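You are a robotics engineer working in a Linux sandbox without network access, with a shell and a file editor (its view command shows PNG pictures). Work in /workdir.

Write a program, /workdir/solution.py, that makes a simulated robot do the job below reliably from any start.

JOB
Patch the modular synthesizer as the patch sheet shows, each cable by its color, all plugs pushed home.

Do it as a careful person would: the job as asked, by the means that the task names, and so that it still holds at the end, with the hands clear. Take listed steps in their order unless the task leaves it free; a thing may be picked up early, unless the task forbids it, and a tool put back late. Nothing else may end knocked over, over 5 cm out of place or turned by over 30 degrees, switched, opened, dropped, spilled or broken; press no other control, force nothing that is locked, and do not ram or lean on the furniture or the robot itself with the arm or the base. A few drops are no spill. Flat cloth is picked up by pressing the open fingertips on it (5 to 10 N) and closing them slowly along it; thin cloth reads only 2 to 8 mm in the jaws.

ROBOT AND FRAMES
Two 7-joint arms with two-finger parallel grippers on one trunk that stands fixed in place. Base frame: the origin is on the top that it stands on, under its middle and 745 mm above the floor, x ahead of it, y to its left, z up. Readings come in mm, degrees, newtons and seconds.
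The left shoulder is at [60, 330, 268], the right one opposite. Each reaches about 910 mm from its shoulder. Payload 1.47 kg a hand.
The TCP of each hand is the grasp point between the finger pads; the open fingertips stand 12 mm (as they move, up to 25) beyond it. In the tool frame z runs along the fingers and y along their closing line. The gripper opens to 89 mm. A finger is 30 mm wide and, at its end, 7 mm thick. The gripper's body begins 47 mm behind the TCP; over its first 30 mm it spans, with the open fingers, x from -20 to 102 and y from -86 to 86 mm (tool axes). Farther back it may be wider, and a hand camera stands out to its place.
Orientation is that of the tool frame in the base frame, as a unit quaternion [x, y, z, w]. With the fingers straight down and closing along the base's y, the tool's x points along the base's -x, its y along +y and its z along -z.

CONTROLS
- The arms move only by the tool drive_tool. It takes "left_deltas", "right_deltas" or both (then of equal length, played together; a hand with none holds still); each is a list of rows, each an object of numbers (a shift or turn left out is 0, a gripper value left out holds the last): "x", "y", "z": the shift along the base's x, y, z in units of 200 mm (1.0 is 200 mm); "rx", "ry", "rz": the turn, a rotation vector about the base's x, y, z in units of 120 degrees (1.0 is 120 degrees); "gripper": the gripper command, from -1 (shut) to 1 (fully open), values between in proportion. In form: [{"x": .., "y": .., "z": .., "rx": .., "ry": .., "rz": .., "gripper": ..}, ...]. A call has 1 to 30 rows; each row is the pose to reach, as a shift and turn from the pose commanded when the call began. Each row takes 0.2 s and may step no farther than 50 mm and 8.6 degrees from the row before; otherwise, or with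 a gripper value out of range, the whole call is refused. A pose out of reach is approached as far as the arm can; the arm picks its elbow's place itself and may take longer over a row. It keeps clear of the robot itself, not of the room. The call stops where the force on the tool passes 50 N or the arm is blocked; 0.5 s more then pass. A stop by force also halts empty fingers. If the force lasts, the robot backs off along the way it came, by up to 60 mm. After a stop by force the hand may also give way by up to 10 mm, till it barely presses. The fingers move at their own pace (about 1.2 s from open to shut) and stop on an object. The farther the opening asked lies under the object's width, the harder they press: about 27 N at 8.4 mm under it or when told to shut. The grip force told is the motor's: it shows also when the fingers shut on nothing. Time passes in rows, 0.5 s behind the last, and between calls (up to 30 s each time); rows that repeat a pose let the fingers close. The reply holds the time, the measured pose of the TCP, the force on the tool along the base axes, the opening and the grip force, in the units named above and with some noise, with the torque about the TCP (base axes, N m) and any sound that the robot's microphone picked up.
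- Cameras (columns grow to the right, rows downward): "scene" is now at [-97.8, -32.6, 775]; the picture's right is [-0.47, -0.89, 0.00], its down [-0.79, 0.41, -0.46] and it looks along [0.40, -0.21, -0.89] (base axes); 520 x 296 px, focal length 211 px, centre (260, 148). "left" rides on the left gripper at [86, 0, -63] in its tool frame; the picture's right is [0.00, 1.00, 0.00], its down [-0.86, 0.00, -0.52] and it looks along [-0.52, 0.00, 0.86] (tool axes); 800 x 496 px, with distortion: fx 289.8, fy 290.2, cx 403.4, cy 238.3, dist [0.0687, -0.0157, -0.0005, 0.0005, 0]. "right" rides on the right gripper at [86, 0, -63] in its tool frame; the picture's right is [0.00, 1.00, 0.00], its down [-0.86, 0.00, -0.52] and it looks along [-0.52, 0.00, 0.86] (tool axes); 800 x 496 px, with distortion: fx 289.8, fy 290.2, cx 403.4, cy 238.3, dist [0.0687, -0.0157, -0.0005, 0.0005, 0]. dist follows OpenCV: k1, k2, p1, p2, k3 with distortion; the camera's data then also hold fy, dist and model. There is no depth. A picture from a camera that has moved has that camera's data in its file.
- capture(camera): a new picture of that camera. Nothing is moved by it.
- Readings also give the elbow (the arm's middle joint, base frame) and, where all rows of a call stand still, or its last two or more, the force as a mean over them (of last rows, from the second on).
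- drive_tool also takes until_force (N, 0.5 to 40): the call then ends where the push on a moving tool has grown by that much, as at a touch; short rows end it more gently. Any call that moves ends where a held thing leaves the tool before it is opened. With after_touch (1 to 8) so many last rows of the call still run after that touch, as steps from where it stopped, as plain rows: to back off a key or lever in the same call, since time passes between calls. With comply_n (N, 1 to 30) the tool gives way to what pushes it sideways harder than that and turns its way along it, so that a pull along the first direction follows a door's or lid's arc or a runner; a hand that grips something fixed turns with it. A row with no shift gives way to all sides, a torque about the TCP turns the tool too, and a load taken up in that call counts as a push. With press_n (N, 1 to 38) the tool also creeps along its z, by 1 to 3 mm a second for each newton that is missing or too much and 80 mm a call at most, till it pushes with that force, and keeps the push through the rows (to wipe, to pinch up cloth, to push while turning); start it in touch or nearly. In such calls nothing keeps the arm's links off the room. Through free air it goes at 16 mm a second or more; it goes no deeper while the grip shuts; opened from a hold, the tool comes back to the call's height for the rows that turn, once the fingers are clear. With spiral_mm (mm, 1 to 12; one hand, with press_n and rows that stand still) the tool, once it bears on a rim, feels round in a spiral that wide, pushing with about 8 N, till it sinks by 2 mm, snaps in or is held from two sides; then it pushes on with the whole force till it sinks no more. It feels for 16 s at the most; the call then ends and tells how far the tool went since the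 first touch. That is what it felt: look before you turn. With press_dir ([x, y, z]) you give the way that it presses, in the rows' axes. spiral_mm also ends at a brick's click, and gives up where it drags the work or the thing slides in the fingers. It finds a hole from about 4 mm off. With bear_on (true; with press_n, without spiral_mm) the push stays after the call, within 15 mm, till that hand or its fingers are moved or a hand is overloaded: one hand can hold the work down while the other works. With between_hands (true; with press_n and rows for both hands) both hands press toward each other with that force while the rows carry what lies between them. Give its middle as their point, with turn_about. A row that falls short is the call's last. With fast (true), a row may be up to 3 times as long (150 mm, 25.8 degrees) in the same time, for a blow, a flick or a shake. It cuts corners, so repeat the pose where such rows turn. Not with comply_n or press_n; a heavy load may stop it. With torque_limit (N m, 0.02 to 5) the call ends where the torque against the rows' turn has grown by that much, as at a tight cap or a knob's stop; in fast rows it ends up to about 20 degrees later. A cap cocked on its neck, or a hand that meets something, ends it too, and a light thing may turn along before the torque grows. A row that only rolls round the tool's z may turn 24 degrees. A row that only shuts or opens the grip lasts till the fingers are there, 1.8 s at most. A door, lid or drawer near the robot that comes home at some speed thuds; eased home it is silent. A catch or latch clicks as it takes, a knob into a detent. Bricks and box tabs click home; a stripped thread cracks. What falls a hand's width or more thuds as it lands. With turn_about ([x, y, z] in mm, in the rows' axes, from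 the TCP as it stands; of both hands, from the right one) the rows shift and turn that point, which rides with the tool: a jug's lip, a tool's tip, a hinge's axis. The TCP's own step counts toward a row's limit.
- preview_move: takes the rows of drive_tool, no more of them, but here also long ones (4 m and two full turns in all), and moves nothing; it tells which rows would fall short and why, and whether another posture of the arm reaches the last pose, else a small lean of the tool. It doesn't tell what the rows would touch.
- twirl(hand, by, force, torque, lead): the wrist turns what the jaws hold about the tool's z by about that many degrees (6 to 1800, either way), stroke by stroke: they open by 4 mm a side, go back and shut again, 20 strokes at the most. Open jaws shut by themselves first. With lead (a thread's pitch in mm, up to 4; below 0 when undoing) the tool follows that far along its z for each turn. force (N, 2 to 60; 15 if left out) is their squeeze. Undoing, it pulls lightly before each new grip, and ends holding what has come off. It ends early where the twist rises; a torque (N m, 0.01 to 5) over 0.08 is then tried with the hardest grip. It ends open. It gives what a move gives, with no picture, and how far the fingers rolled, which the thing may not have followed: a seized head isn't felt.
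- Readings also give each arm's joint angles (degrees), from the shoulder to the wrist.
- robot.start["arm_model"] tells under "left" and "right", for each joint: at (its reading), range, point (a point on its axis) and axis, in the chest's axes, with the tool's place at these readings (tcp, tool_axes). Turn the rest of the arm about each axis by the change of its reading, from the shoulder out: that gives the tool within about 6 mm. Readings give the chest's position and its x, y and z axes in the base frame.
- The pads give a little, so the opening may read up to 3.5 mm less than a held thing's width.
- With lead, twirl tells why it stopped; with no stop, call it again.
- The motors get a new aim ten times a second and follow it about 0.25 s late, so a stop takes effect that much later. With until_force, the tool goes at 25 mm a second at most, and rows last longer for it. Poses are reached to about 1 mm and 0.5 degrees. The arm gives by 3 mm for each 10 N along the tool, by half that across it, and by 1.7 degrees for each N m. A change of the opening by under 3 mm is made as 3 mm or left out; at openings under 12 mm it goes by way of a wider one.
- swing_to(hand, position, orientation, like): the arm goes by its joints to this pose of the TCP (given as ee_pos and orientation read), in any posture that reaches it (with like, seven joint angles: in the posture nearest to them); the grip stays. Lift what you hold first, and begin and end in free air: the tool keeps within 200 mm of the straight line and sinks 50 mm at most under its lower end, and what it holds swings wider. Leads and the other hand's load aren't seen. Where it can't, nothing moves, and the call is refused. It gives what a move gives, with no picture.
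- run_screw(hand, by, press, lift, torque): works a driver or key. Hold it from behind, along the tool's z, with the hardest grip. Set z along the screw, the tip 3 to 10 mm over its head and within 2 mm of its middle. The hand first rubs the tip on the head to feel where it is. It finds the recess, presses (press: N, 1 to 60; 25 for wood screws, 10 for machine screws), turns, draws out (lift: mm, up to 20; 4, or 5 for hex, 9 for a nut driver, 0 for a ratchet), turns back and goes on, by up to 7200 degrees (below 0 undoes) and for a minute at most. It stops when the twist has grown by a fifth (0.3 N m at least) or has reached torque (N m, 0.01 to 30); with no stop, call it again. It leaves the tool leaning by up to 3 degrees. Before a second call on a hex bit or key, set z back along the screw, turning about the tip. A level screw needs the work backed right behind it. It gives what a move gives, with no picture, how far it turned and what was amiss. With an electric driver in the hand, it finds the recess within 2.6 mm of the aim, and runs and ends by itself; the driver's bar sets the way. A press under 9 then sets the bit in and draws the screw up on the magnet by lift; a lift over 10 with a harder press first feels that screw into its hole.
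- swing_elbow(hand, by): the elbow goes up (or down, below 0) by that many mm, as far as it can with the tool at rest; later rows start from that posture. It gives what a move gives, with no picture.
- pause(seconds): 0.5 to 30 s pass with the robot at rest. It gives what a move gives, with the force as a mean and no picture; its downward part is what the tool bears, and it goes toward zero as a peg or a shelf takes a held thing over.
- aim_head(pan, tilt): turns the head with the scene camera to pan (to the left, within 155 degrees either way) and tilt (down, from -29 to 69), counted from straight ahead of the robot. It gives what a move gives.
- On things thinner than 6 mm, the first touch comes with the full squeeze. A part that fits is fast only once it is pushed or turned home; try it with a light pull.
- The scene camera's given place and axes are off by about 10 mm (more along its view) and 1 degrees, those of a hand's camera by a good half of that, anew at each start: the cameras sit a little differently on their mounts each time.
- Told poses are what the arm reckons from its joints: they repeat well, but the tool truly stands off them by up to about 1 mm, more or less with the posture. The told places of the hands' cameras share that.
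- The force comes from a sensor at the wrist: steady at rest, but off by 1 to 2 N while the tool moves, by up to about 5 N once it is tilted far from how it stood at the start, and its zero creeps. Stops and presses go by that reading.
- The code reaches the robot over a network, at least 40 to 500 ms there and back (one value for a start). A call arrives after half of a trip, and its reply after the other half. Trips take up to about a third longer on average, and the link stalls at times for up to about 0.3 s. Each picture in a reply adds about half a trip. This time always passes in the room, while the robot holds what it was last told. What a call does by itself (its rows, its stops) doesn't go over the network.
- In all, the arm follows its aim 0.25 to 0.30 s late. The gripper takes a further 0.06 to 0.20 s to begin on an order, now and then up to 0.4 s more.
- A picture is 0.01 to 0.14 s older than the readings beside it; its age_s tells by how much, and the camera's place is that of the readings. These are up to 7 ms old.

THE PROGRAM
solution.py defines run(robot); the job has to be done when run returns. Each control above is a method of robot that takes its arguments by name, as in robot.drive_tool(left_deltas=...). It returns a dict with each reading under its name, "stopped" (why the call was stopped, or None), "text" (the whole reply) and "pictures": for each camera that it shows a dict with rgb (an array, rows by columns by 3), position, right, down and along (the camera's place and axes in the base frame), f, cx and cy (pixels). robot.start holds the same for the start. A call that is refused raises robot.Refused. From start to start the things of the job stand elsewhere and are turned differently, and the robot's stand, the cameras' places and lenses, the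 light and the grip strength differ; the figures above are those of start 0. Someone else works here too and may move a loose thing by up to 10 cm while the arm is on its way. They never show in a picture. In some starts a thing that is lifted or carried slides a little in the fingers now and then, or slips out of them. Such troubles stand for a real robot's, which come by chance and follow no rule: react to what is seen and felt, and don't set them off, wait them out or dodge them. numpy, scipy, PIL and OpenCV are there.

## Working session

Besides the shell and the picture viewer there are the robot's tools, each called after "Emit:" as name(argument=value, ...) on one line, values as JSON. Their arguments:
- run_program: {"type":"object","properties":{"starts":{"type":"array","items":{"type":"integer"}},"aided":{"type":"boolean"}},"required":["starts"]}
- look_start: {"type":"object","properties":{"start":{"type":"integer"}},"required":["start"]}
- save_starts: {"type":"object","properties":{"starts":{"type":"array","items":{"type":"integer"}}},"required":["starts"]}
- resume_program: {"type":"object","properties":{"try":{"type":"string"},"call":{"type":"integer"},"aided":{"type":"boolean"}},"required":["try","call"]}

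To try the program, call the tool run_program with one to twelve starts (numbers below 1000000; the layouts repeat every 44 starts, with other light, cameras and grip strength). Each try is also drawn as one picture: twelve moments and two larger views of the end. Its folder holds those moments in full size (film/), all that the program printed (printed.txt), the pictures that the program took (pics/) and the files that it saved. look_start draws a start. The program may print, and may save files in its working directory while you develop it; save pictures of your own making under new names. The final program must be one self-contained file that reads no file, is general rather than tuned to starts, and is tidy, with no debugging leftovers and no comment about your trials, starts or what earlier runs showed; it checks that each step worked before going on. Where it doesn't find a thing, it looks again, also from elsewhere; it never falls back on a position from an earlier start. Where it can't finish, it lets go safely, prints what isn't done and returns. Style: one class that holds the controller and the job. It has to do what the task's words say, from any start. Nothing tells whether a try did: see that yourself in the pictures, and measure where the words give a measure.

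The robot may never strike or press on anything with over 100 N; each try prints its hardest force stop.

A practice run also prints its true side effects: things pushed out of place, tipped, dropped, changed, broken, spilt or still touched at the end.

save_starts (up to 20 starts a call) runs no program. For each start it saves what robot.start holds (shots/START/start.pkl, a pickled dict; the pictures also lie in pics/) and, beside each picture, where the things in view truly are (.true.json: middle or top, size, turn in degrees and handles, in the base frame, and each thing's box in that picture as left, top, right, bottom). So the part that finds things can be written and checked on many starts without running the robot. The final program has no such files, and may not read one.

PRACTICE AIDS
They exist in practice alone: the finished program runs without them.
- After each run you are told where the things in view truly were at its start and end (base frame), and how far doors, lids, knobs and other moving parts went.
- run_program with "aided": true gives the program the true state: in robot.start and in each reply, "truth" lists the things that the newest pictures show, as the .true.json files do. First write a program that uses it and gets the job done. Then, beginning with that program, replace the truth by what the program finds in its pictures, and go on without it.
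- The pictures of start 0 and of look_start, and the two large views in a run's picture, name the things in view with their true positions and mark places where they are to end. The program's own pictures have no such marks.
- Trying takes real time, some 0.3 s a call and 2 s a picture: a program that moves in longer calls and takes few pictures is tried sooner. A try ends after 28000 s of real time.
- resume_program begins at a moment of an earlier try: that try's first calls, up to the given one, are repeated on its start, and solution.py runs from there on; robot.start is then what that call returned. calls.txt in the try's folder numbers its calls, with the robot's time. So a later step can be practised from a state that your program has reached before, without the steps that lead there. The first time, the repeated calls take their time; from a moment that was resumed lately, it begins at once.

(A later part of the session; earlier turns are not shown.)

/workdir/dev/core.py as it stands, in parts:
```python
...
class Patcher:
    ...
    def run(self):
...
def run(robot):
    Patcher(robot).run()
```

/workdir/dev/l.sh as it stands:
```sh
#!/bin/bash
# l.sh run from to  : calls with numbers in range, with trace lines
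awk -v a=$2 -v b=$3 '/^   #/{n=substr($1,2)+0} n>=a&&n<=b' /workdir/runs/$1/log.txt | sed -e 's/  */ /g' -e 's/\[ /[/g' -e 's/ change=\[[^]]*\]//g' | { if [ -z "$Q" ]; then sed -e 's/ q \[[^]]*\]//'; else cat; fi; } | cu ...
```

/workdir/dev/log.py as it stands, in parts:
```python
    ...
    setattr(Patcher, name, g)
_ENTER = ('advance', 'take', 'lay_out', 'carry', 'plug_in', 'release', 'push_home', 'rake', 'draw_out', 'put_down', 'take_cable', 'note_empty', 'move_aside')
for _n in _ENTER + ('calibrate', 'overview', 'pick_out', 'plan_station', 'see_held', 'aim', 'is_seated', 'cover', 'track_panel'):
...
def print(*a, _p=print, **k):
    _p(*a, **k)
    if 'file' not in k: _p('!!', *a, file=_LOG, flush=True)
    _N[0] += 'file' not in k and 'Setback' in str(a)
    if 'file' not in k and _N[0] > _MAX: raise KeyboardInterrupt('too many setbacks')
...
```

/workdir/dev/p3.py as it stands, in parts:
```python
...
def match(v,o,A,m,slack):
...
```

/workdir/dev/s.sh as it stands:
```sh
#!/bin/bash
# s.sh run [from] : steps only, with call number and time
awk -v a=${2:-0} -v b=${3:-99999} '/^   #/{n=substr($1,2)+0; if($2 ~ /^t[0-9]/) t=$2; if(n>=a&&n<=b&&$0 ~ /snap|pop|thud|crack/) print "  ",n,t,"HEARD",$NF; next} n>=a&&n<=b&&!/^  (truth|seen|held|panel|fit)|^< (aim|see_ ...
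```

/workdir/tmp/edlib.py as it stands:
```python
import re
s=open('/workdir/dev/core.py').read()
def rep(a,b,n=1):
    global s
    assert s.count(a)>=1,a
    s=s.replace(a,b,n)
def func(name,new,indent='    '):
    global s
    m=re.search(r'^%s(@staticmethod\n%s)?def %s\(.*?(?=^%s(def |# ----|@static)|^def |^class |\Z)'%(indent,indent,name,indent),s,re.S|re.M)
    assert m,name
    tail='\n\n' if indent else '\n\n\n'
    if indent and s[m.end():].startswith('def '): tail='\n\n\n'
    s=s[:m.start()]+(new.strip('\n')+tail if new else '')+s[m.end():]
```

```bash
cd /workdir && sed -i "s/^''',4)/''')/" tmp/ed3.py && python3 tmp/ed3.py && sed -i "s/^_ENTER = ('advance', 'take',/_ENTER = ('advance', 'set_pin', 'take',/" dev/log.py && cat dev/core.py dev/log.py > solution.py && python3 -c "import solution" && rm -f log.txt; grep -n "_ENTER = " dev/log.py; grep -n "    def " dev/core.py | sed -n '45,80p' | tr '\n' ' ' | cut -c1-1800; ls runs | tr '\n' ' '
```

```text
51:_ENTER = ('advance', 'set_pin', 'take', 'lay_out', 'carry', 'plug_in', 'release', 'push_home', 'rake', 'draw_out', 'put_down', 'take_cable', 'note_empty', 'move_aside')
783:        def room_at(free, shift, way): 814:    def laying_poses(self, station, offset): 822:    def plan_station(self, views, colour, jacks): 824:        def risk(station): 847:    def upright_pose(self, point, yaw): 853:    def clear_pose(self, jack, pose_at, lead=0.0): 870:    def take(self, plug, grasp): 904:    def check_hold(self): 908:    def see_held(self, view): 918:    def hang_point(self, pose): 926:    def lay_out(self, other_end, station): 941:    def note_laid(self, station): 945:    def carry(self, jack, other_jack): 967:    def let_go(self): 973:    def put_down(self): 982:    def aim(self, view, jack): 993:    def cover(self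, views, point): 1000:    def rake(self, point, yaw, spots, attempt): 1014:    def sight_jack(self, jack): 1037:    def set_pin(self, jack, seated, offset): 1039:        def deep_enough(): 1059:    def plug_in(self, jack): 1076:    def note_snap(self, jack): 1080:    def pinch(self, jack, height): 1082:        def pose_at(yaw): 1102:    def push_home(self, jack): 1125:    def is_seated(self, jack): 1145:    def draw_out(self, jack): 1159:    def find_station(self, colour, jacks, views=None): 1165:    def first_end(self, colour, views): 1183:    def second_end(self, colour, jack, first_jack): 1201:    def move_aside(self, colour, plugs, jack): 1213:    def advance(self, colour, views): 1228:    def patch_one(self, colours): 1238:    def attempt(self, step, *arguments): 1252:    def release(self): 
002_start1 004_start0 005_start0 006_start0 007_start0 008_start0 008_start10 008_start11 008_start13 008_start16 008_start2 008_start27 008_start3 008_start30 008_start5 008_start6 008_start7 009_start0 010_start0 011_start0 012_start0 013_start0 014_start0 015_start0 015_start2 015_start3 015_start5 016_start0 016_start2 016_start3 016_start5 
```

Emit:
run_program(starts=[8,9,12,14], aided=true)

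```text
start 8: the program ran to its end; ended at 1401 s after 652 calls; force stops 0; side effects: ms pink cable a is still touched; ms pink cable is still touched; picture: runs/017_start8/film.png
truly, at the start (base frame, mm): red synth cable middle [300.0, 33.0, 11.0]; red synth plug middle [192.0, 52.0, 14.0], turned -91.0 degrees; red synth plug middle [191.0, 18.0, 14.0], turned -91.0 degrees; yellow synth cable middle [289.0, -559.0, 11.0]; yellow synth plug middle [180.0, -540.0, 14.0], turned -91.0 degrees; yellow synth plug middle [180.0, -574.0, 14.0], turned -91.0 degrees; green synth cable middle [301.0, 101.0, 11.0]; green synth plug middle [193.0, 120.0, 14.0], turned -91.0 degrees; green synth plug middle [192.0, 86.0, 14.0], turned -91.0 degrees; blue synth cable middle [288.0, -627.0, 11.0]; blue synth plug middle [179.0, -608.0, 14.0], turned -91.0 degrees; blue synth plug middle [179.0, -642.0, 14.0], turned -91.0 degrees; pink synth cable middle [299.0, -35.0, 11.0]; pink synth plug middle [190.0, -16.0, 14.0], turned -91.0 degrees; pink synth plug middle [190.0, -50.0, 14.0], turned -91.0 degrees; patch sheet middle [571.0, -114.0, 133.0], turned -89.0 degrees
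truly, at the end (base frame, mm): red synth cable middle [271.0, -283.0, 87.0]; red synth plug middle [241.0, -312.0, 65.0], turned 87.0 degrees; red synth plug middle [242.0, -280.0, 65.0], turned 93.0 degrees; yellow synth cable middle [246.0, -376.0, 77.0]; green synth cable middle [227.0, -435.0, 75.0]; blue synth cable middle [238.0, -284.0, 78.0]; blue synth plug middle [197.0, -327.0, 65.0], turned 83.0 degrees; blue synth plug middle [244.0, -184.0, 65.0], turned -83.0 degrees; pink synth cable middle [290.0, -89.0, 50.0]; pink synth plug middle [245.0, -119.0, 70.0], turned 80.0 degrees; pink synth plug middle [230.0, 20.0, 14.0], turned 54.0 degrees; synth kit board middle [275.0, -264.0, 5.0], turned -91.0 degrees; modular synthesizer middle [250.0, -296.0, 38.0], turned -91.0 degrees; patch sheet middle [571.0, -114.0, 133.0], turned -89.0 degrees; yellow band t-shirt middle [312.0, 308.0, 35.0], its own corners (two of the hem, then the upper outer ends) [[354.0, 334.0, 1.0], [314.0, 297.0, 1.0], [199.0, 335.0, 1.0], [282.0, 344.0, 1.0]], the middle of its top edge [280.0, 329.0, 59.0], 16% lying open
truly, parts that move: piano eighth octave c key slides from 0 (shut) to 10 (open) mm: -0 at the start, -0 to -0 on the way, -0 at the end; piano seventh octave b key slides from 0 (shut) to 10 (open) mm: -0 at the start, -0 to -0 on the way, -0 at the end; piano seventh octave a key slides from 0 (shut) to 10 (open) mm: -0 at the start, -0 to -0 on the way, -0 at the end; piano seventh octave g key slides from 0 (shut) to 10 (open) mm: -0 at the start, -0 to -0 on the way, -0 at the end; piano seventh octave a sharp key slides from 0 (shut) to 10 (open) mm: -0 at the start, -0 to -0 on the way, -0 at the end
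Setback: the plug in WOBBLE SINE isn't home.
Setback: it found no way there; nothing moved.

start 9: the program ran to its end; ended at 956 s after 528 calls; force stops 0; side effects: none; picture: runs/017_start9/film.png
truly, at the start (base frame, mm): red synth cable middle [315.0, 19.0, 11.0]; yellow synth cable middle [287.0, -573.0, 11.0]; yellow synth plug middle [179.0, -550.0, 14.0], turned -93.0 degrees; yellow synth plug middle [177.0, -584.0, 14.0], turned -93.0 degrees; green synth cable middle [318.0, 87.0, 11.0]; green synth plug middle [210.0, 109.0, 14.0], turned -93.0 degrees; green synth plug middle [208.0, 75.0, 14.0], turned -93.0 degrees; blue synth cable middle [283.0, -640.0, 11.0]; blue synth plug middle [175.0, -618.0, 14.0], turned -93.0 degrees; blue synth plug middle [174.0, -652.0, 14.0], turned -93.0 degrees; pink synth cable middle [311.0, -49.0, 11.0]; patch sheet middle [574.0, -221.0, 133.0], turned -90.0 degrees; yellow band t-shirt middle [312.0, 308.0, 35.0], its own corners (two of the hem, then the upper outer ends) [[354.0, 335.0, 1.0], [314.0, 298.0, 1.0], [199.0, 335.0, 1.0], [282.0, 344.0, 1.0]], the middle of its top edge [280.0, 329.0, 59.0], 16% lying open; synth kit board middle [281.0, -277.0, 5.0], turned -93.0 degrees
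truly, at the end (base frame, mm): red synth cable middle [252.0, -285.0, 84.0]; yellow synth cable middle [247.0, -391.0, 78.0]; yellow synth plug middle [244.0, -356.0, 65.0], turned -67.0 degrees; yellow synth plug middle [239.0, -452.0, 65.0], turned 99.0 degrees; green synth cable middle [210.0, -528.0, 63.0]; green synth plug middle [195.0, -466.0, 70.0], turned -84.0 degrees; green synth plug middle [220.0, -608.0, 14.0], turned 11.0 degrees; blue synth cable middle [184.0, -257.0, 70.0]; blue synth plug middle [201.0, -338.0, 65.0], turned 103.0 degrees; pink synth cable middle [312.0, -49.0, 11.0]; piano eighth octave c key middle [426.0, -825.0, -18.0], slid to -0.0 (shut 0.0, open 10.0); piano seventh octave b key middle [447.0, -819.0, -18.0], slid to -0.0 (shut 0.0, open 10.0); piano seventh octave a key middle [473.0, -809.0, -18.0], slid to -0.0 (shut 0.0, open 10.0); modular synthesizer middle [254.0, -309.0, 38.0], turned -93.0 degrees; piano seventh octave a sharp key middle [461.0, -852.0, -10.0], slid to -0.0 (shut 0.0, open 10.0); piano seventh octave g key middle [496.0, -809.0, -18.0], slid to -0.0 (shut 0.0, open 10.0)
truly, parts that move: piano eighth octave c key slides from 0 (shut) to 10 (open) mm: -0 at the start, -0 to -0 on the way, -0 at the end; piano seventh octave b key slides from 0 (shut) to 10 (open) mm: -0 at the start, -0 to -0 on the way, -0 at the end; piano seventh octave a key slides from 0 (shut) to 10 (open) mm: -0 at the start, -0 to -0 on the way, -0 at the end; piano seventh octave a sharp key slides from 0 (shut) to 10 (open) mm: -0 at the start, -0 to -0 on the way, -0 at the end; piano seventh octave g key slides from 0 (shut) to 10 (open) mm: -0 at the start, -0 to -0 on the way, -0 at the end; piano seventh octave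 f key slides from 0 (shut) to 10 (open) mm: -0 at the start, -0 to -0 on the way, -0 at the end; piano seventh octave e key slides from 0 (shut) to 10 (open) mm: -0 at the start, -0 to -0 on the way, -0 at the end; piano seventh octave g sharp key slides from 0 (shut) to 10 (open) mm: -0 at the start, -0 to -0 on the way, -0 at the end
Setback: there is no plug in AMPLIFIER LEVEL.
Setback: the green plug isn't as it seemed.
Setback: the green plug isn't as it seemed.
Setback: the green plug isn't as it seemed.
Setback: the green plug isn't as it seemed.

start 12: the program ran to its end; ended at 1070 s after 582 calls; force stops 0; side effects: none; picture: runs/017_start12/film.png
truly, at the start (base frame, mm): red synth cable middle [290.0, 3.0, 11.0]; yellow synth cable middle [308.0, -589.0, 11.0]; yellow synth plug middle [198.0, -576.0, 14.0], turned -88.0 degrees; yellow synth plug middle [199.0, -609.0, 14.0], turned -88.0 degrees; green synth cable middle [288.0, 71.0, 11.0]; blue synth cable middle [310.0, -657.0, 11.0]; blue synth plug middle [200.0, -643.0, 14.0], turned -88.0 degrees; blue synth plug middle [201.0, -677.0, 14.0], turned -88.0 degrees; pink synth cable middle [292.0, -66.0, 11.0]; patch sheet middle [576.0, -213.0, 133.0], turned -87.0 degrees; yellow band t-shirt middle [312.0, 258.0, 35.0], its own corners (two of the hem, then the upper outer ends) [[354.0, 285.0, 1.0], [314.0, 248.0, 1.0], [199.0, 285.0, 1.0], [282.0, 294.0, 1.0]], the middle of its top edge [280.0, 279.0, 59.0], 16% lying open
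truly, at the end (base frame, mm): red synth cable middle [210.0, -310.0, 86.0]; red synth plug middle [247.0, -313.0, 65.0], turned 105.0 degrees; red synth plug middle [248.0, -345.0, 65.0], turned 94.0 degrees; yellow synth cable middle [256.0, -410.0, 77.0]; yellow synth plug middle [249.0, -377.0, 65.0], turned -63.0 degrees; yellow synth plug middle [251.0, -473.0, 65.0], turned 106.0 degrees; green synth cable middle [236.0, -470.0, 74.0]; green synth plug middle [250.0, -441.0, 65.0], turned -78.0 degrees; green synth plug middle [208.0, -490.0, 65.0], turned 67.0 degrees; blue synth cable middle [181.0, -284.0, 71.0]; blue synth plug middle [244.0, -217.0, 65.0], turned -84.0 degrees; blue synth plug middle [204.0, -363.0, 65.0], turned 116.0 degrees; pink synth cable middle [230.0, -275.0, 96.0]; pink synth plug middle [241.0, -153.0, 65.0], turned 99.0 degrees; pink synth plug middle [250.0, -409.0, 65.0], turned -114.0 degrees; modular synthesizer middle [255.0, -329.0, 38.0], turned -88.0 degrees
truly, parts that move: piano eighth octave c key slides from 0 (shut) to 10 (open) mm: -0 at the start, -0 to -0 on the way, -0 at the end; piano seventh octave b key slides from 0 (shut) to 10 (open) mm: -0 at the start, -0 to -0 on the way, -0 at the end; piano seventh octave a key slides from 0 (shut) to 10 (open) mm: -0 at the start, -0 to -0 on the way, -0 at the end; piano seventh octave g key slides from 0 (shut) to 10 (open) mm: -0 at the start, -0 to -0 on the way, -0 at the end; piano seventh octave f key slides from 0 (shut) to 10 (open) mm: -0 at the start, -0 to -0 on the way, -0 at the end; piano seventh octave f sharp key slides from 0 (shut) to 10 (open) mm: -0 at the start, -0 to -0 on the way, -0 at the end; piano seventh octave e key slides from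 0 (shut) to 10 (open) mm: -0 at the start, -0 to -0 on the way, -0 at the end; piano seventh octave d key slides from 0 (shut) to 10 (open) mm: -0 at the start, -0 to -0 on the way, -0 at the end
All cables are patched and pushed home.

start 14: the program ran to its end; ended at 1299 s after 705 calls; force stops 0; side effects: none; picture: runs/017_start14/film.png
truly, at the start (base frame, mm): red synth cable middle [317.0, 35.0, 11.0]; red synth plug middle [208.0, 53.0, 14.0], turned -91.0 degrees; red synth plug middle [207.0, 19.0, 14.0], turned -91.0 degrees; yellow synth cable middle [311.0, -557.0, 11.0]; yellow synth plug middle [202.0, -539.0, 14.0], turned -91.0 degrees; yellow synth plug middle [201.0, -573.0, 14.0], turned -91.0 degrees; green synth cable middle [317.0, 103.0, 11.0]; green synth plug middle [208.0, 121.0, 14.0], turned -91.0 degrees; green synth plug middle [208.0, 87.0, 14.0], turned -91.0 degrees; blue synth cable middle [310.0, -625.0, 11.0]; blue synth plug middle [201.0, -607.0, 14.0], turned -91.0 degrees; blue synth plug middle [201.0, -641.0, 14.0], turned -91.0 degrees; pink synth cable middle [316.0, -33.0, 11.0]; pink synth plug middle [207.0, -15.0, 14.0], turned -91.0 degrees; pink synth plug middle [207.0, -49.0, 14.0], turned -91.0 degrees; patch sheet middle [561.0, -209.0, 133.0], turned -92.0 degrees
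truly, at the end (base frame, mm): red synth cable middle [263.0, -274.0, 84.0]; red synth plug middle [261.0, -279.0, 65.0], turned -87.0 degrees; red synth plug middle [261.0, -311.0, 65.0], turned 102.0 degrees; yellow synth cable middle [263.0, -369.0, 80.0]; yellow synth plug middle [260.0, -343.0, 65.0], turned -66.0 degrees; yellow synth plug middle [259.0, -439.0, 65.0], turned 109.0 degrees; green synth cable middle [252.0, -414.0, 74.0]; green synth plug middle [260.0, -407.0, 65.0], turned -64.0 degrees; green synth plug middle [215.0, -454.0, 65.0], turned 71.0 degrees; blue synth cable middle [252.0, -282.0, 77.0]; blue synth plug middle [216.0, -327.0, 65.0], turned 113.0 degrees; blue synth plug middle [262.0, -183.0, 65.0], turned -102.0 degrees; pink synth cable middle [248.0, -240.0, 99.0]; pink synth plug middle [260.0, -375.0, 65.0], turned -118.0 degrees; modular synthesizer middle [269.0, -295.0, 38.0], turned -91.0 degrees; yellow band t-shirt middle [312.0, 308.0, 35.0], its own corners (two of the hem, then the upper outer ends) [[354.0, 334.0, 1.0], [314.0, 297.0, 1.0], [199.0, 335.0, 1.0], [282.0, 344.0, 1.0]], the middle of its top edge [280.0, 329.0, 59.0], 16% lying open
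truly, parts that move: piano eighth octave c key slides from 0 (shut) to 10 (open) mm: -0 at the start, -0 to -0 on the way, -0 at the end; piano seventh octave b key slides from 0 (shut) to 10 (open) mm: -0 at the start, -0 to -0 on the way, -0 at the end; piano seventh octave a key slides from 0 (shut) to 10 (open) mm: -0 at the start, -0 to -0 on the way, -0 at the end; piano seventh octave g key slides from 0 (shut) to 10 (open) mm: -0 at the start, -0 to -0 on the way, -0 at the end; piano seventh octave f key slides from 0 (shut) to 10 (open) mm: -0 at the start, -0 to -0 on the way, -0 at the end; piano seventh octave a sharp key slides from 0 (shut) to 10 (open) mm: -0 at the start, -0 to -0 on the way, -0 at the end
All cables are patched and pushed home.
```

```bash
cd /workdir; cp dev/core.py dev/core_v5.py; sed -i 's/\^> (lay_out|carry|release)/^> (lay_out|carry|release|set_pin)|^< set_pin True/' dev/s.sh; F='HEARD snap|is_seated True|> advance|> push_home'; dev/s.sh 017_start8 | grep -Ev "$F" | cut -c1-135
```

```text
23 t49 < plan_station {tip=-21.0-156.0j way=1.0+0.0j floor=54.80 jack=13 cost=19.24}
23 t49 < plan_station {tip=-21.0-156.0j way=1.0+0.0j floor=54.80 jack=6 cost=5.44}
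23 t49 < plan_station {tip=-21.0-156.0j way=1.0+0.0j floor=54.80 jack=13 cost=19.24}
29 t58 < pick_out ({blue [170.3 -605.4 14. ] [-1.0, 0.021, -0.0] 3 q0.99}, {blue [169.9 -639.4 14. ] [-1.0, 0.019, 0.0] 3 q0.99})
29 t58 > take (30, 30, 0, False))
46 t119 > plug_in (13)
66 t154 < pick_out ({blue [216. -472.1 59.8] [-1.0, 0.029, 0.0] 3 q0.98})
66 t154 > move_aside (blue, ({blue [216. -472.1 59.8] [-1.0, 0.029, 0.0] 3 q0.98}), 13)
72 t166 < plan_station {tip=-21.0+90.0j way=1.0+0.0j floor=54.80 jack=13 cost=20.44}
72 t166 < move_aside False
78 t175 < plan_station {tip=-21.0+90.0j way=1.0+0.0j floor=54.80 jack=13 cost=20.44}
78 t175 > draw_out (13)
84 t190 > note_empty (13)
89 t220 > plug_in (13)
109 t252 < pick_out ({blue [259.2 -209.1 59.8] [-0.691, 0.723, 0.0] 3 q0.95})
109 t252 > take (40, 29, 0, False))
123 t292 > plug_in (2)
156 t338 < is_seated False
156 t338 !! Setback: the plug in WOBBLE SINE isn't home.
207 t411 < plan_station {tip=-21.0-156.0j way=1.0+0.0j floor=54.80 jack=6 cost=5.44}
207 t411 < plan_station {tip=-30.0+84.0j way=1.0+0.0j floor=54.80 jack=9 cost=46.10}
207 t411 < plan_station {tip=-21.0-156.0j way=1.0+0.0j floor=54.80 jack=6 cost=5.44}
213 t422 < pick_out ({red [182.5 52.9 14. ] [-1.0, 0.022, -0.0] 3 q0.96}, {red [181.9 19.2 14. ] [-1.0, 0.024, -0.0] 3 q0.95})
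213 t422 > take (30, 30, 0, False))
230 t482 > plug_in (6)
250 t515 < pick_out ({red [215.5 -456.7 59.8] [-0.978, 0.211, 0.0] 3 q0.92})
250 t515 > take (30, 30, 0, False))
264 t563 > plug_in (5)
311 t640 < plan_station {tip=-57.0-336.0j way=1.0+0.0j floor=9.00 jack=14 cost=56.60}
311 t640 < plan_station {tip=-30.0-312.0j way=1.0+0.0j floor=9.00 jack=10 cost=5.00}
311 t640 < plan_station {tip=-30.0-312.0j way=1.0+0.0j floor=9.00 jack=10 cost=5.00}
317 t652 < pick_out ({yellow [172.4 -537.5 14. ] [-1.0, 0.023, -0.0] 3 q0.93}, {yellow [171.5 -571.6 14. ] [-1.0, 0.018, -0.0] 3 q0.91}
317 t652 > take (30, 30, 0, False))
334 t714 > plug_in (10)
354 t746 < pick_out ({yellow [208.5 -582.8 14. ] [-0.929, -0.371, -0.0] 3 q0.92})
354 t746 > take (30, 30, -16, False))
368 t796 > plug_in (7)
372 t801 < cover (94, 1)
425 t879 < plan_station {tip=-39.0-318.0j way=1.0+0.0j floor=9.00 jack=14 cost=6.80}
425 t879 < plan_station {tip=-21.0+330.0j way=1.0+0.0j floor=9.00 jack=0 cost=0.00}
425 t879 < plan_station {tip=-39.0-318.0j way=1.0+0.0j floor=9.00 jack=14 cost=6.80}
431 t889 < pick_out ({green [183.5 120.7 14. ] [-1.0, 0.013, -0.0] 3 q0.98}, {green [182.9 86.8 14. ] [-1.0, 0.013, -0.0] 3 q0.98})
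431 t889 > take (30, 30, 0, False))
445 t943 !! Setback: it found no way there; nothing moved.
445 t943 > put_down ()
461 t988 < plan_station {tip=-39.0-318.0j way=1.0+0.0j floor=9.00 jack=14 cost=6.80}
467 t999 < pick_out ({green [188.6 -618.9 14. ] [0.722, 0.692, 0.0] 3 q0.97}, {green [242.3 -618.8 15.3] [0.909, 0.378, -0.175] 3 q0.98
467 t999 > take (30, 30, 0, False))
482 t1052 > plug_in (14)
502 t1084 < pick_out ({green [193.3 -616.5 14. ] [0.245, -0.97, 0.0] 3 q0.97})
502 t1084 > move_aside (green, ({green [193.3 -616.5 14. ] [0.245, -0.97, 0.0] 3 q0.97}), 14)
508 t1096 < plan_station {tip=-12.0-318.0j way=1.0+0.0j floor=9.00 jack=14 cost=19.70}
508 t1096 > take (90, 14, 0, False))
521 t1139 > put_down ()
525 t1146 < move_aside True
533 t1161 < pick_out ({green [223.1 -604.4 14. ] [-0.988, -0.157, -0.0] 3 q0.98})
533 t1161 > take (30, 30, 0, False))
547 t1208 > plug_in (9)
551 t1213 < cover (110, 49)
551 t1213 > rake ([239.8 -406.2 54.6], -1.07, 0)
560 t1228 < cover (26, 0)
620 t1314 < plan_station {tip=-30.0+336.0j way=1.0+0.0j floor=9.00 jack=0 cost=0.00}
620 t1314 < plan_station {tip=-30.0+336.0j way=1.0+0.0j floor=9.00 jack=0 cost=0.00}
626 t1322 < pick_out ({pink [181.2 -48.8 14. ] [-1.0, 0.017, -0.0] 3 q0.94}, {pink [181.6 -14.7 14. ] [-0.999, 0.053, -0.0] 3 q0.92})
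626 t1322 > take (30, 30, 0, False))
643 t1385 > plug_in (0)
650 t1400 ABORT time
```

```bash
cd /workdir && F='HEARD snap|is_seated True|> advance'; dev/s.sh 017_start9 330 | grep -Ev "$F" | cut -c1-135; echo; dev/s.sh 017_start14 | grep -Ev "$F|plan_st|push_home" | cut -c1-125
```

```text
340 t594 < plan_station {tip=-39.0-318.0j way=1.0+0.0j floor=9.00 jack=14 cost=6.80}
340 t594 < plan_station {tip=-21.0+330.0j way=1.0+0.0j floor=9.00 jack=0 cost=0.00}
340 t594 < plan_station {tip=-39.0-318.0j way=1.0+0.0j floor=9.00 jack=14 cost=6.80}
346 t600 < pick_out ({green [196.2 74.7 14. ] [-0.999, 0.05, -0.0] 3 q0.97}, {green [197.7 108.5 14. ] [-0.999, 0.047, -0.0] 3 q0.97})
346 t600 > take (30, 30, 0, False))
363 t657 > plug_in (14)
373 t682 < set_pin False
390 t703 < pick_out ({green [223.1 -594.8 14. ] [-0.892, -0.453, 0.0] 3 q0.98})
390 t703 > take (40, 29, -16, False))
404 t744 > plug_in (9)
415 t765 > push_home (9)
429 t779 > push_home (14)
434 t787 > note_empty (14)
434 t787 !! Setback: there is no plug in AMPLIFIER LEVEL.
443 t796 < pick_out ({green [205.1 -469.7 59.8] [0.608, 0.794, 0.0] 3 q0.77})
443 t796 > take (30, 30, 0, False))
447 t807 !! Setback: the green plug isn't as it seemed.
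456 t819 < pick_out ({green [205.1 -470. 59.8] [0.621, 0.784, 0.0] 3 q0.75})
456 t819 > take (30, 30, 0, False))
460 t830 !! Setback: the green plug isn't as it seemed.
469 t842 < pick_out ({green [205.1 -470.1 59.8] [0.622, 0.783, 0.0] 3 q0.76})
469 t842 > move_aside (green, ({green [205.1 -470.1 59.8] [0.622, 0.783, 0.0] 3 q0.76}), 9)
475 t852 < plan_station {tip=-30.0-306.0j way=1.0+0.0j floor=9.00 jack=9 cost=23.00}
475 t852 < move_aside False
481 t861 < plan_station {tip=-39.0-318.0j way=1.0+0.0j floor=9.00 jack=14 cost=6.80}
481 t861 > draw_out (9)
 487 t874 HEARD pop
487 t874 > note_empty (9)
492 t900 > plug_in (14)
508 t920 < pick_out ({green [216.4 -599.1 14. ] [-0.194, 0.981, 0.0] 3 q0.78})
508 t920 > take (30, 30, 0, False))
513 t931 !! Setback: the green plug isn't as it seemed.
523 t945 < pick_out ({green [216.3 -599.2 14. ] [-0.194, 0.981, 0.0] 3 q0.79})
523 t945 > take (30, 30, 0, False))
528 t956 !! Setback: the green plug isn't as it seemed.
528 t956 ABORT too many setbacks

29 t47 < pick_out ({blue [191.9 -607.9 14. ] [-1.0, 0.01, -0.0] 3 q0.98}, {blue [191.7 -641.9 14. ] [-1.0, 0.01, -0.0] 3 q0.9
29 t47 > take (30, 30, 0, False))
46 t104 > plug_in (13)
66 t143 < pick_out ({blue [219.6 -473.7 59.8] [-0.995, 0.097, 0.0] 3 q0.94})
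66 t143 > move_aside (blue, ({blue [219.6 -473.7 59.8] [-0.995, 0.097, 0.0] 3 q0.94}), 13)
72 t153 < move_aside False
78 t161 > draw_out (13)
84 t173 > note_empty (13)
89 t200 > plug_in (13)
105 t222 < pick_out ({blue [262.2 -484. 59.8] [-0.959, -0.283, -0.0] 3 q0.95})
105 t222 > move_aside (blue, ({blue [262.2 -484. 59.8] [-0.959, -0.283, -0.0] 3 q0.95}), 13)
111 t233 < move_aside False
117 t241 > draw_out (13)
123 t254 > note_empty (13)
128 t283 > plug_in (13)
144 t305 < pick_out ({blue [275.1 -209.6 59.8] [-0.726, 0.688, 0.0] 3 q0.92})
144 t305 > take (40, 29, 0, False))
158 t341 > plug_in (2)
218 t416 < pick_out ({red [198.3 18. 14. ] [-1.0, 0.009, -0.0] 3 q0.97}, {red [198.6 52. 14. ] [-1.0, 0.01, -0.0] 3 q0.96})
218 t416 > take (30, 30, 0, False))
235 t472 > plug_in (6)
239 t477 < cover (2, 0)
255 t512 < pick_out ({red [231.6 -441. 59.8] [-0.941, -0.337, -0.0] 3 q0.95})
255 t512 > take (30, 30, 0, False))
269 t553 > plug_in (5)
273 t556 < cover (68, 0)
335 t632 < pick_out ({yellow [193.5 -539.8 14. ] [-1.0, 0.011, -0.0] 3 q0.95}, {yellow [193.2 -573.9 14. ] [-1.0, 0.005, -0.0
335 t632 > take (30, 30, 0, False))
352 t689 > plug_in (10)
359 t715 < set_pin False
376 t736 < pick_out ({yellow [234.8 -591.4 14. ] [-0.88, -0.475, -0.0] 3 q0.95})
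376 t736 > take (40, 29, 0, False))
390 t781 > plug_in (7)
394 t784 < cover (134, 49)
394 t784 > rake ([260.9 -343.1 55. ], -0.41, 0)
403 t796 < cover (81, 7)
460 t869 < pick_out ({green [198.6 86. 14. ] [-1.0, 0.007, -0.0] 3 q0.98}, {green [198.6 119.9 14. ] [-1.0, 0.004, -0.0] 3 q0
460 t869 > take (30, 30, 0, False))
477 t928 > plug_in (14)
497 t957 < pick_out ({green [245.4 -578.7 14. ] [-0.898, -0.441, -0.0] 3 q0.97})
497 t957 > take (48, 26, 0, False))
511 t998 > plug_in (9)
515 t1002 < cover (63, 0)
578 t1078 < pick_out ({pink [197.7 -15.5 14. ] [-1.0, 0.01, -0.0] 3 q0.96}, {pink [197.7 -49.5 14. ] [-1.0, 0.013, -0.0] 3 q0
578 t1078 > take (30, 30, 0, False))
595 t1135 > plug_in (0)
605 t1151 < set_pin False
626 t1176 < pick_out ({pink [240.4 22.7 14. ] [-0.796, 0.606, -0.0] 3 q0.93})
626 t1176 > take (30, 30, 0, False))
640 t1224 > plug_in (8)
644 t1227 < cover (67, 0)
705 t1298 !! All cables are patched and pushed home.
```

```bash
cd /workdir && W=150 dev/l.sh 017_start9 363 383 | grep -v PIC; W=150 dev/l.sh 017_start12 50 58 | grep -v PIC;  W=150 dev/l.sh 017_start14 355 368 | grep -v PIC; Q=1 dev/l.sh 017_start8 440 446
```

```text
 #363 t657 r4 [388.4 -521.3 186.3] [-2.7 -0. -0.2] F [-0.3 0.2 -0.8] o 9.6 
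> plug_in (14)
 #364 t660 r13 [201.7 -496. 153.6] [-32.5 18.2 0.2] F [0.9 0. -1.5] o 9.6 
 #366 t661 r3 [211.6 -478.5 123.5] [-33.3 29.5 -0.5] F [-0.2 0. -1.2] o 9.6 
< see_held {colour=green front=[191.6 -468.8 95.3] axis=[-0.002, -0.02, -1.0] views=1 quality=0.46780935}
 truth [([233.0, -590.0, 14.0], 119.0, 90), ([194.0, -467.0, 105.0], 66.0, 7)]
< aim [193.5 -467.3 54.6]
< cover (0, 0)
> set_pin (14, [212.3 -479.4 82.6 -32.7 30. 0. ], 0)
 #368 t663 r3 [212.9 -479.6 100. ] [-32.4 30.4 0.3] F [-0.2 0. -1.4] o 9.6 
 #369 t665 r18 [213.1 -479.8 96.7] [-32.4 30.4 0.3] F [-0.2 -0.1 -1.3] o 9.6 {'until_force': 6.0} STOP 6 the force on the tool changed by as much as w
 #370 t680 r3 [207.6 -481.3 86.5] [-32.2 30.7 0.5] F [-0.3 -0.2 0. ] o 9.6 {'press_n': 9, 'press_dir': [0, 0, -1], 'spiral_mm': 4.5} STOP 3 it sank an
 #371 t681 r1 [208.7 -479.5 86.3] [-32.2 30.6 0.3] F [-0.3 -0.2 -1. ] o 9.6 
 #372 t681 r1 [206.6 -483.2 86.5] [-32.3 30.6 0.5] F [-0.2 0.1 -0.8] o 9.6 
 #373 t682 r1 [207.7 -481.4 86.2] [-32.2 30.6 0.3] F [-0.3 0. -1.1] o 9.6 
< set_pin False
 #374 t683 r3 [207.3 -481.6 111.9] [-32.3 30.5 0.3] F [0.2 -0.1 -1.7] o 9.6 
 #375 t685 r3 [201.3 -496. 151.1] [-32.6 18.2 -0.2] F [0.1 -0.1 -1.3] o 9.6 
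 #377 t687 r3 [212.5 -478.3 121.2] [-32.9 30. 0.1] F [-0.3 0. -1.2] o 9.6 
< see_held {colour=green front=[192.3 -468.3 98.4] axis=[0.011, 0.017, -1.0] views=1 quality=0.7620372}
 truth [([234.0, -590.0, 14.0], 117.0, 90), ([196.0, -468.0, 106.0], 63.0, 48)]
< aim [193.4 -467.1 54.6]
< cover (0, 0)
> set_pin (14, [212.2 -479.2 77.4 -32.7 30. 0. ], -4)
 #379 t689 r4 [208.8 -477.2 94.9] [-32.4 30. 0.1] F [-0.1 -0.2 -1. ] o 9.6 
 #380 t692 r18 [209.5 -477.6 86.3] [-32.3 30. 0.1] F [-0.3 -0.2 -0.6] o 9.6 {'until_force': 6.0} STOP 10 the force on the tool changed by as much as w
< set_pin True
 #381 t693 r1 [209.4 -477.6 86.3] [-32.3 30. 0.1] F [-0.4 -0.3 -1.3] o 19.6 
 #382 t693 r1 [209.5 -477.6 86.3] [-32.3 30. 0.1] F [-0.3 -0.2 -1.2] o 19.6 
 #383 t696 r4 [219.8 -484.2 137.3] [-32.3 30.1 0.1] F [-0.2 -0.2 -1.5] o 19.6 
> advance (green, None)
< see_held {colour=blue front=[203. -365.2 94.3] axis=[0.002, -0.012, -1.0] views=1 quality=0.9319887}
 truth [([220.0, -485.0, 59.0], 111.0, 90), ([204.0, -364.0, 104.0], 97.0, 1)]
< aim [202.6 -363.3 55.1]
< cover (0, 0)
> set_pin (13, [225. -362.6 83. 1.7 30.1 0. ], 0)
 #51 t109 r3 [224.8 -362.9 101.3] [1.5 29.9 -0.3] F [-0.5 -0.2 -0.2] o 9.6 
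 #52 t111 r19 [224.9 -362.3 96.1] [1.7 30.4 -0. ] F [-0.4 0.5 1.1] o 9.6 {'until_force': 6.0} STOP 8 the force on the tool changed by as much as was a
 #53 t122 r3 [225.1 -360.3 83.7] [2.3 30.8 -1.3] F [-0.2 -0.3 0.5] o 9.6 {'press_n': 9, 'press_dir': [0, 0, -1], 'spiral_mm': 4.5} STOP 3 it sank and 
 #54 t122 r1 [225.1 -359.9 83.6] [2.4 30.8 -1.7] F [-0.2 -6.8 0.3] o 9.6 
 #55 t123 r1 [225.5 -360.5 83.6] [2.3 31. -1. ] F [0. -0.6 -0.1] o 9.6 
 #56 t124 r1 [225.2 -360.4 83.7] [2.2 30.7 -1.2] F [-0.1 0.1 -0.1] o 9.6 
< set_pin True
 #57 t125 r1 [225.3 -360.5 83.8] [2.2 30.7 -1.2] F [-0.1 -0.1 0.5] o 19.2 
 #58 t126 r1 [225.3 -360.5 83.8] [2.2 30.7 -1.2] F [0. -0.1 0.3] o 19.2 
 #355 t694 r3 [282.8 -440. 123.3] [-0.6 30.3 0.1] F [0.6 -0.7 1.1] o 9.7 
< see_held {colour=yellow front=[260.2 -442. 92.3] axis=[-0.006, -0.011, -1.0] views=1 quality=0.70663965}
 truth [([242.0, -586.0, 14.0], 115.0, 90), ([261.0, -440.0, 102.0], 98.0, 1)]
< aim [260.5 -440.1 55. ]
< cover (0, 0)
> set_pin (10, [282.8 -440.2 86.1 -0.4 29.9 0. ], 0)
 #357 t696 r3 [283. -440.1 104. ] [-0.1 29.7 -0. ] F [0.6 -0.6 1. ] o 9.7 
 #358 t698 r19 [283. -440.2 100. ] [-0.3 29.7 -0.1] F [0.7 -0.5 1.4] o 9.7 {'until_force': 6.0} STOP 6 the force on the tool changed by as much as was
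 #359 t715 r3 [281.5 -444.8 96.4] [2. 29.5 -0.1] F [2.3 -0.6 8.2] o 9.7 {'press_n': 9, 'press_dir': [0, 0, -1], 'spiral_mm': 4.5} 
< set_pin False
 #360 t716 r3 [277.8 -444.5 118.2] [2. 29.7 -0.1] F [0.7 -0.5 1. ] o 9.7 
 #361 t718 r3 [283.4 -460.3 155.1] [-0.6 18.1 0.1] F [0.6 -0.7 0.8] o 9.7 
 #363 t719 r3 [282.4 -438.7 123.9] [0.1 30.2 0. ] F [0.4 -0.5 0.9] o 9.7 
< see_held {colour=yellow front=[259.9 -438.7 92.9] axis=[-0.005, 0.001, -1.0] views=1 quality=0.25686902}
 truth [([243.0, -587.0, 14.0], 118.0, 90), ([261.0, -439.0, 107.0], 101.0, 2)]
< aim [260.5 -439.9 55. ]
< cover (0, 0)
> set_pin (10, [282.8 -440. 86.1 -0.4 29.9 0. ], -4)
 #365 t721 r3 [279.2 -440.8 104.5] [-0.6 29.7 -0.2] F [0.4 -0.6 1.1] o 9.7 
 #366 t724 r19 [279.8 -439.6 92.4] [-0.5 29.7 0.2] F [1.1 -0.3 0.3] o 9.7 {'until_force': 6.0} STOP 13 the force on the tool changed by as much as was
< set_pin True
 #367 t726 r1 [279.6 -440.2 92.2] [-0.5 29.7 0.2] F [0.5 -0.8 1.3] o 19.5 
 #368 t726 r1 [279.6 -440.2 92.2] [-0.5 29.7 0.2] F [0.5 -0.7 1.3] o 19.5 
 #440 t913 r1 [211.2 120.3 35.6] [179.9 -60.1 -0.5] F [0.6 -1.1 0.4] o 19.1 q [4, 72, 62, 96, -9, 74, -115] 
 #441 t914 r1 [212.4 120.8 35.3] [179.7 -60. -0.3] F [0.6 -1.1 0.5] o 9.2 q [4, 72, 62, 96, -9, 74, -115] 
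 #442 t916 r3 [212.5 120.7 65.2] [179.7 -60. -0.3] F [0.3 -1. 0.3] o 9.2 q [3, 70, 64, 97, -8, 76, -113] 
 held {colour=green front=[-3.8 -0. 37. ] axis=[0.5, -0.0, 0.866]}
> lay_out ([182.9 86.8 14. ], {tip=-39.0-318.0j way=1.0+0.0j floor=9.00 jack=14 cost=6.80})
 #443 t934 r12 [229.9 86.8 505.4] [179.5 -0.1 0. ] F [0. 0.2 -0.6] o 9.2 q [9, 19, 82, 61, -21, 115, -97] {'until_force': 7} 
 #444 t940 r22 [245.2 -462.2 504.6] [37.9 0.2 0.2] F [0.2 0.2 -0.2] o 9.7 q [-105, 62, 156, 94, -35, 141, -3] 
 #445 t943 r6 [248.6 -613.3 505.6] [-1.4 -0.3 -0.1] F [0.2 0.8 -0.7] o 9.7 q [-114, 59, 145, 80, -53, 141, 2] 
!! Setback: it found no way there; nothing moved.
> release ()
> put_down ()
 #446 t951 r30 [248. -613.6 355.8] [-1.3 -0.5 -0.1] F [0.5 0.4 -0.1] o 9.7 q [-122, 83, 141, 114, -56, 131, 9] {'until_force': 3.0} 
```

```bash
cd /workdir && cat > dev/st.py <<'E'
# python3 dev/st.py run... : per set_pin: true tilt, offsets, depth at touch, spiral time and sink, wiggle
import re,sys,ast,numpy as np,glob
np.set_printoptions(suppress=True,precision=1)
for R in sys.argv[1:]:
  for D in sorted(glob.glob(f'/workdir/runs/{R}*')):
    L=open(D+'/log.txt').read().split('\n'); print('==',D.split('/')[-1])
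    vec=lambda s:np.array([float(x) for x in re.findall(r'-?\d+\.?\d*',s)])
    g='';calls=None;tr=None
    for i,l in enumerate(L):
        if l.startswith('> take'): g=l[l.rfind('(')+1:][:2]
        if l.startswith('> draw_out'): g='dr'
        if l.startswith('< see_held'):
            fr=vec(re.search(r'front=\[(.*?)\]',l)[1]); q=float(re.search(r'quality=([\d.]+)',l)[1]); c=re.search(r'colour=(\w+)',l)[1]; tr=None
            if L[i+1].startswith('  truth'):
                T=[t for t in ast.literal_eval(L[i+1][8:]) if np.linalg.norm(np.array(t[0])-fr)<25]; tr=T[0] if T else None
        if l.startswith('> set_pin'): v=vec(l); j=int(v[0]); seat=v[1:4]; calls=[]
        m=re.match(r'   #(\d+) t(\d+) r\d+ \[(.*?)\] \[.*?\] F \[(.*?)\]',l)
        if m and calls is not None: calls.append((int(m[1]),int(m[2]),vec(m[3]),vec(m[4]),l))
        if l.startswith('< set_pin'):
            print(f'#{calls[0][0]} {c[:3]} {j:2d} {g} q{q:.2f} tilt',tr and tr[2],' | '.join(f"{k[2]-seat} F{k[3]} {k[1]-p[1]}s" for p,k in zip(calls,calls[1:3])),'w',[k[3][1] .item() for k in calls[3:5]],l[10:]); calls=None
        if l.startswith('< is_seated') and L[i+1].startswith('  truth'):
            f=vec(re.search(r'front=\[(.*?)\]',L[i-1])[1]); T=[t for t in ast.literal_eval(L[i+1][8:]) if np.linalg.norm(np.array(t[0])-f)<22]
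            if T and (T[0][0][2]!=65 or abs(f[2]-55)>0.8): print('     seat',f[2],re.search(r'quality=([\d.]{3,4})',L[i-1])[1],T[0][0][2])
E
python3 dev/st.py 017 | sed -e 's/  */ /g' -e 's/\[ /[/g'
```

```text
== 017_start12
#51 blu 13 30 q0.93 tilt 1 [-0.1 0.3 13.1] F[-0.4 0.5 1.1] 2s | [0.1 2.3 0.7] F[-0.2 -0.3 0.5] 11s w [-6.8, -0.6] True
#85 blu 2 30 q0.96 tilt 1 [-0.1 0.7 9.5] F[0.6 0.3 -0.7] 3s | [-0.5 1.2 3.9] F[0.6 -0.8 0.2] 10s w [-6.4, -1.3] True
#167 red 5 30 q0.95 tilt 1 [0.3 0.5 9.5] F[0.2 0.1 -0.2] 2s | [1. 2. 1.7] F[-0.2 -0.7 6.2] 18s w [-3.2, 2.5] True
#201 red 6 30 q0.92 tilt 2 [0.9 0.8 13.7] F[-0.3 0.1 0.7] 2s | [0.4 1.5 2.6] F[0.6 -1.4 0.4] 10s w [-8.1, -2.3] True
#277 yel 10 30 q0.78 tilt 1 [0.6 -0.4 14.1] F[-0.1 0. 1. ] 2s | [1.2 0.2 4.5] F[0. -0.3 1.3] 3s w [-4.1, 2.2] True
#312 yel 7 40 q0.91 tilt 11 [0.4 0.6 6.1] F[0.1 0.4 -0.3] 4s w [] True
#383 gre 14 30 q0.61 tilt 1 [0.1 0.8 5.6] F[-0.2 0.3 0.5] 3s w [] True
#414 gre 9 30 q0.74 tilt 1 [0.7 0.2 13.5] F[-0.2 0.1 0.4] 2s | [1.2 0.9 6. ] F[-0.7 0.4 1.7] 3s w [-4.5, 2.6] True
 seat 52.0 0.80 65.0
#493 pin 0 30 q0.98 tilt 1 [0. 1.2 10.2] F[0. 0.5 1. ] 3s | [-0.6 1.9 4.8] F[-0.1 -0.2 1.7] 12s w [-5.6, -0.9] True
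#527 pin 8 30 q0.90 tilt 2 [0.6 -0.2 14.2] F[-0.4 0.6 2. ] 2s | [1.5 0.6 4.3] F[-0.6 -0.3 1.6] 4s w [-4.1, 2.6] True
== 017_start14
#51 blu 13 30 q0.91 tilt 1 [0.4 -0.3 13.5] F[-0.1 0.2 -0.1] 2s | [0. 2.1 2. ] F[-0.5 -0.2 1.3] 17s w [-5.5, 2.8] True
#94 blu 13 dr q0.89 tilt 3 [0.4 0.7 5. ] F[0.9 -0.2 -3.7] 4s w [] True
#133 blu 13 dr q0.92 tilt 2 [-0.1 0.6 5.5] F[0.4 1. -3.2] 3s w [] True
#163 blu 2 40 q0.91 tilt 11 [0.2 0. 13.5] F[-0.1 -0.3 1.1] 2s | [-2.8 0.5 4.3] F[0.1 0. 1.1] 5s w [-3.5, 2.1] True
#240 red 6 30 q0.91 tilt 1 [0.6 -0.5 13.5] F[0.1 -0.5 1. ] 2s | [-0.4 -1.7 2.4] F[0. -0.5 1.1] 17s w [-4.5, 2.6] True
#274 red 5 30 q0.86 tilt 1 [-0.5 0.2 12.7] F[-0.1 -0.4 1.4] 2s | [0.1 0.2 4.2] F[-0.3 -0.5 1.6] 4s w [-4.8, 2.4] True
 seat 52.2 0.84 65.0
#357 yel 10 30 q0.71 tilt 1 [0.2 0. 13.9] F[0.7 -0.5 1.4] 2s | [-1.3 -4.6 10.3] F[2.3 -0.6 8.2] 17s w [] False
#365 yel 10 30 q0.26 tilt 2 [-3. 0.4 6.3] F[1.1 -0.3 0.3] 3s w [] True
#404 yel 7 40 q0.87 tilt 11 [0.3 0.4 13.5] F[0.4 -0.1 0.6] 2s | [-2.2 0.8 3.5] F[0.6 0.3 1.6] 6s w [-3.8, 2.6] True
#482 gre 14 30 q0.48 tilt 1 [0.1 -0.5 13.4] F[0.6 0.2 1.7] 2s | [-1.3 2.2 3.6] F[0.2 0. 1.5] 6s w [-5.1, -0.3] True
#516 gre 9 48 q0.67 tilt 18 [0. -0.1 13.7] F[0.6 0.6 1.9] 2s | [0.7 1.3 4.6] F[-0.3 0.3 2.3] 5s w [-3.6, -0.3] True
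 seat 55.9 0.94 65.0
#600 pin 0 30 q0.95 tilt 1 [-1.1 0.7 13. ] F[-0.1 -0.3 1.8] 3s | [0.1 1.6 5.3] F[-0.9 0. 2.3] 4s w [-3.7, -2.2] False
#611 pin 0 30 q0.94 tilt 0 [-3.8 -0.2 13.6] F[0.3 -0.2 1.7] 2s | [-2.4 0.6 5.6] F[0.3 0.2 2. ] 3s w [-3.6, 1.1] True
#645 pin 8 30 q0.75 tilt 1 [-0.7 -0.4 13.4] F[0.3 0.1 2.3] 2s | [-0.5 0.4 3.9] F[0.4 -0.2 2.2] 4s w [-3.7, 2.9] True
== 017_start8
#51 blu 13 30 q0.96 tilt 1 [-0.2 -0.3 13.7] F[0.4 -0.7 0.3] 2s | [1. -2. 5.2] F[0.1 -0.5 1.8] 6s w [-4.9, 3.0] True
#94 blu 13 dr q0.98 tilt 4 [0.5 -0.2 12.7] F[0.3 -0.8 0.9] 2s | [0.3 -0.4 5.7] F[0. -1.3 1.2] 4s w [-8.0, -2.0] True
#128 blu 2 40 q0.99 tilt 11 [-0.1 -0.1 13.8] F[0.2 -0.7 0.2] 3s | [-0.2 -2.1 5.8] F[0.4 -0.5 1.4] 5s w [-4.5, 2.7] True
 seat 59.6 0.97 71.0
#235 red 6 30 q0.97 tilt 1 [0. -0.8 13. ] F[0.4 -0.7 1.7] 3s | [-0.2 -0.8 2.7] F[-0.2 -0.7 1.5] 5s w [-6.5, 0.5] True
#269 red 5 30 q0.98 tilt 2 [0.6 -0.1 14. ] F[0. -0.7 1.8] 2s | [-0.2 -2.7 4.1] F[0. -0.3 1.5] 8s w [-4.6, 3.1] True
#339 yel 10 30 q0.94 tilt 2 [-0.4 -0.1 13.7] F[0.2 -0.8 0.1] 2s | [0. -1.8 5.6] F[-0.4 -0.8 1.6] 5s w [-4.9, 1.7] True
#373 yel 7 30 q0.86 tilt 1 [-0.3 -0.2 12.6] F[0.2 -0.9 0.5] 3s | [-0.4 -1. 3.6] F[-0.2 -1. 0.7] 4s w [-6.3, 2.2] True
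#487 gre 14 30 q0.59 tilt 2 [-0.4 0.2 13.9] F[0.6 -0.4 0.4] 2s | [-0.7 -1.3 4.8] F[0. 0. 1.5] 4s w [-4.8, 1.3] True
#561 gre 9 30 q0.92 tilt 0 [-0.7 -0.5 12.7] F[0.3 -0.8 0.9] 3s | [-0.3 -0.9 5.2] F[-0.9 -0.7 1.9] 3s w [-5.7, 1.5] True
 seat 52.1 0.84 65.0
== 017_start9
#51 blu 13 30 q0.94 tilt 2 [0.1 0.2 13.9] F[-0.6 0.4 0.1] 2s | [1.2 0.9 3.3] F[0. -0.3 -0.3] 3s w [-5.3, 2.6] True
#85 blu 2 30 q0.91 tilt 5 [-0.4 0.9 13.3] F[-0.5 0.2 -0.8] 2s | [0.4 1.1 4.1] F[0.2 0.3 -0.2] 3s w [-4.3, 0.2] True
#155 red 6 30 q0.89 tilt 3 [-0.2 0.5 5.9] F[0.3 0.3 -2.8] 3s w [] True
#185 red 5 30 q0.88 tilt 1 [0.3 0.4 13.4] F[-0.4 0.5 0.6] 2s | [0.9 1. 5.9] F[-0.5 0. -0.2] 3s w [-4.6, 2.7] True
 seat 51.8 0.84 65.0
#262 yel 10 30 q0.60 tilt 1 [0.1 0.4 13.7] F[-0.6 0.7 -0.5] 2s | [0. 1.6 4.7] F[-0.1 -0.3 -0.6] 12s w [-6.1, -0.3] True
#296 yel 7 40 q0.92 tilt 11 [0.3 0.8 5.7] F[-1.3 0.2 0. ] 3s w [] True
#368 gre 14 30 q0.47 tilt 7 [0.8 -0.4 14.1] F[-0.2 -0.1 -1.3] 2s | [-4.7 -1.9 3.9] F[-0.3 -0.2 0. ] 15s w [-0.2, 0.1] False
#379 gre 14 30 q0.76 tilt 48 [-2.7 1.6 8.9] F[-0.3 -0.2 -0.6] 3s w [] True
#409 gre 9 40 q0.78 tilt 11 [0. -0.1 13.5] F[-0.3 0.5 -1. ] 2s | [-0.5 1.4 5.3] F[0.7 -0.7 -0.9] 11s w [-6.2, -1.8] True
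#497 gre 14 dr q0.84 tilt 1 [0.2 0.8 4.8] F[-0.4 0.4 -1.4] 4s w [] True
```

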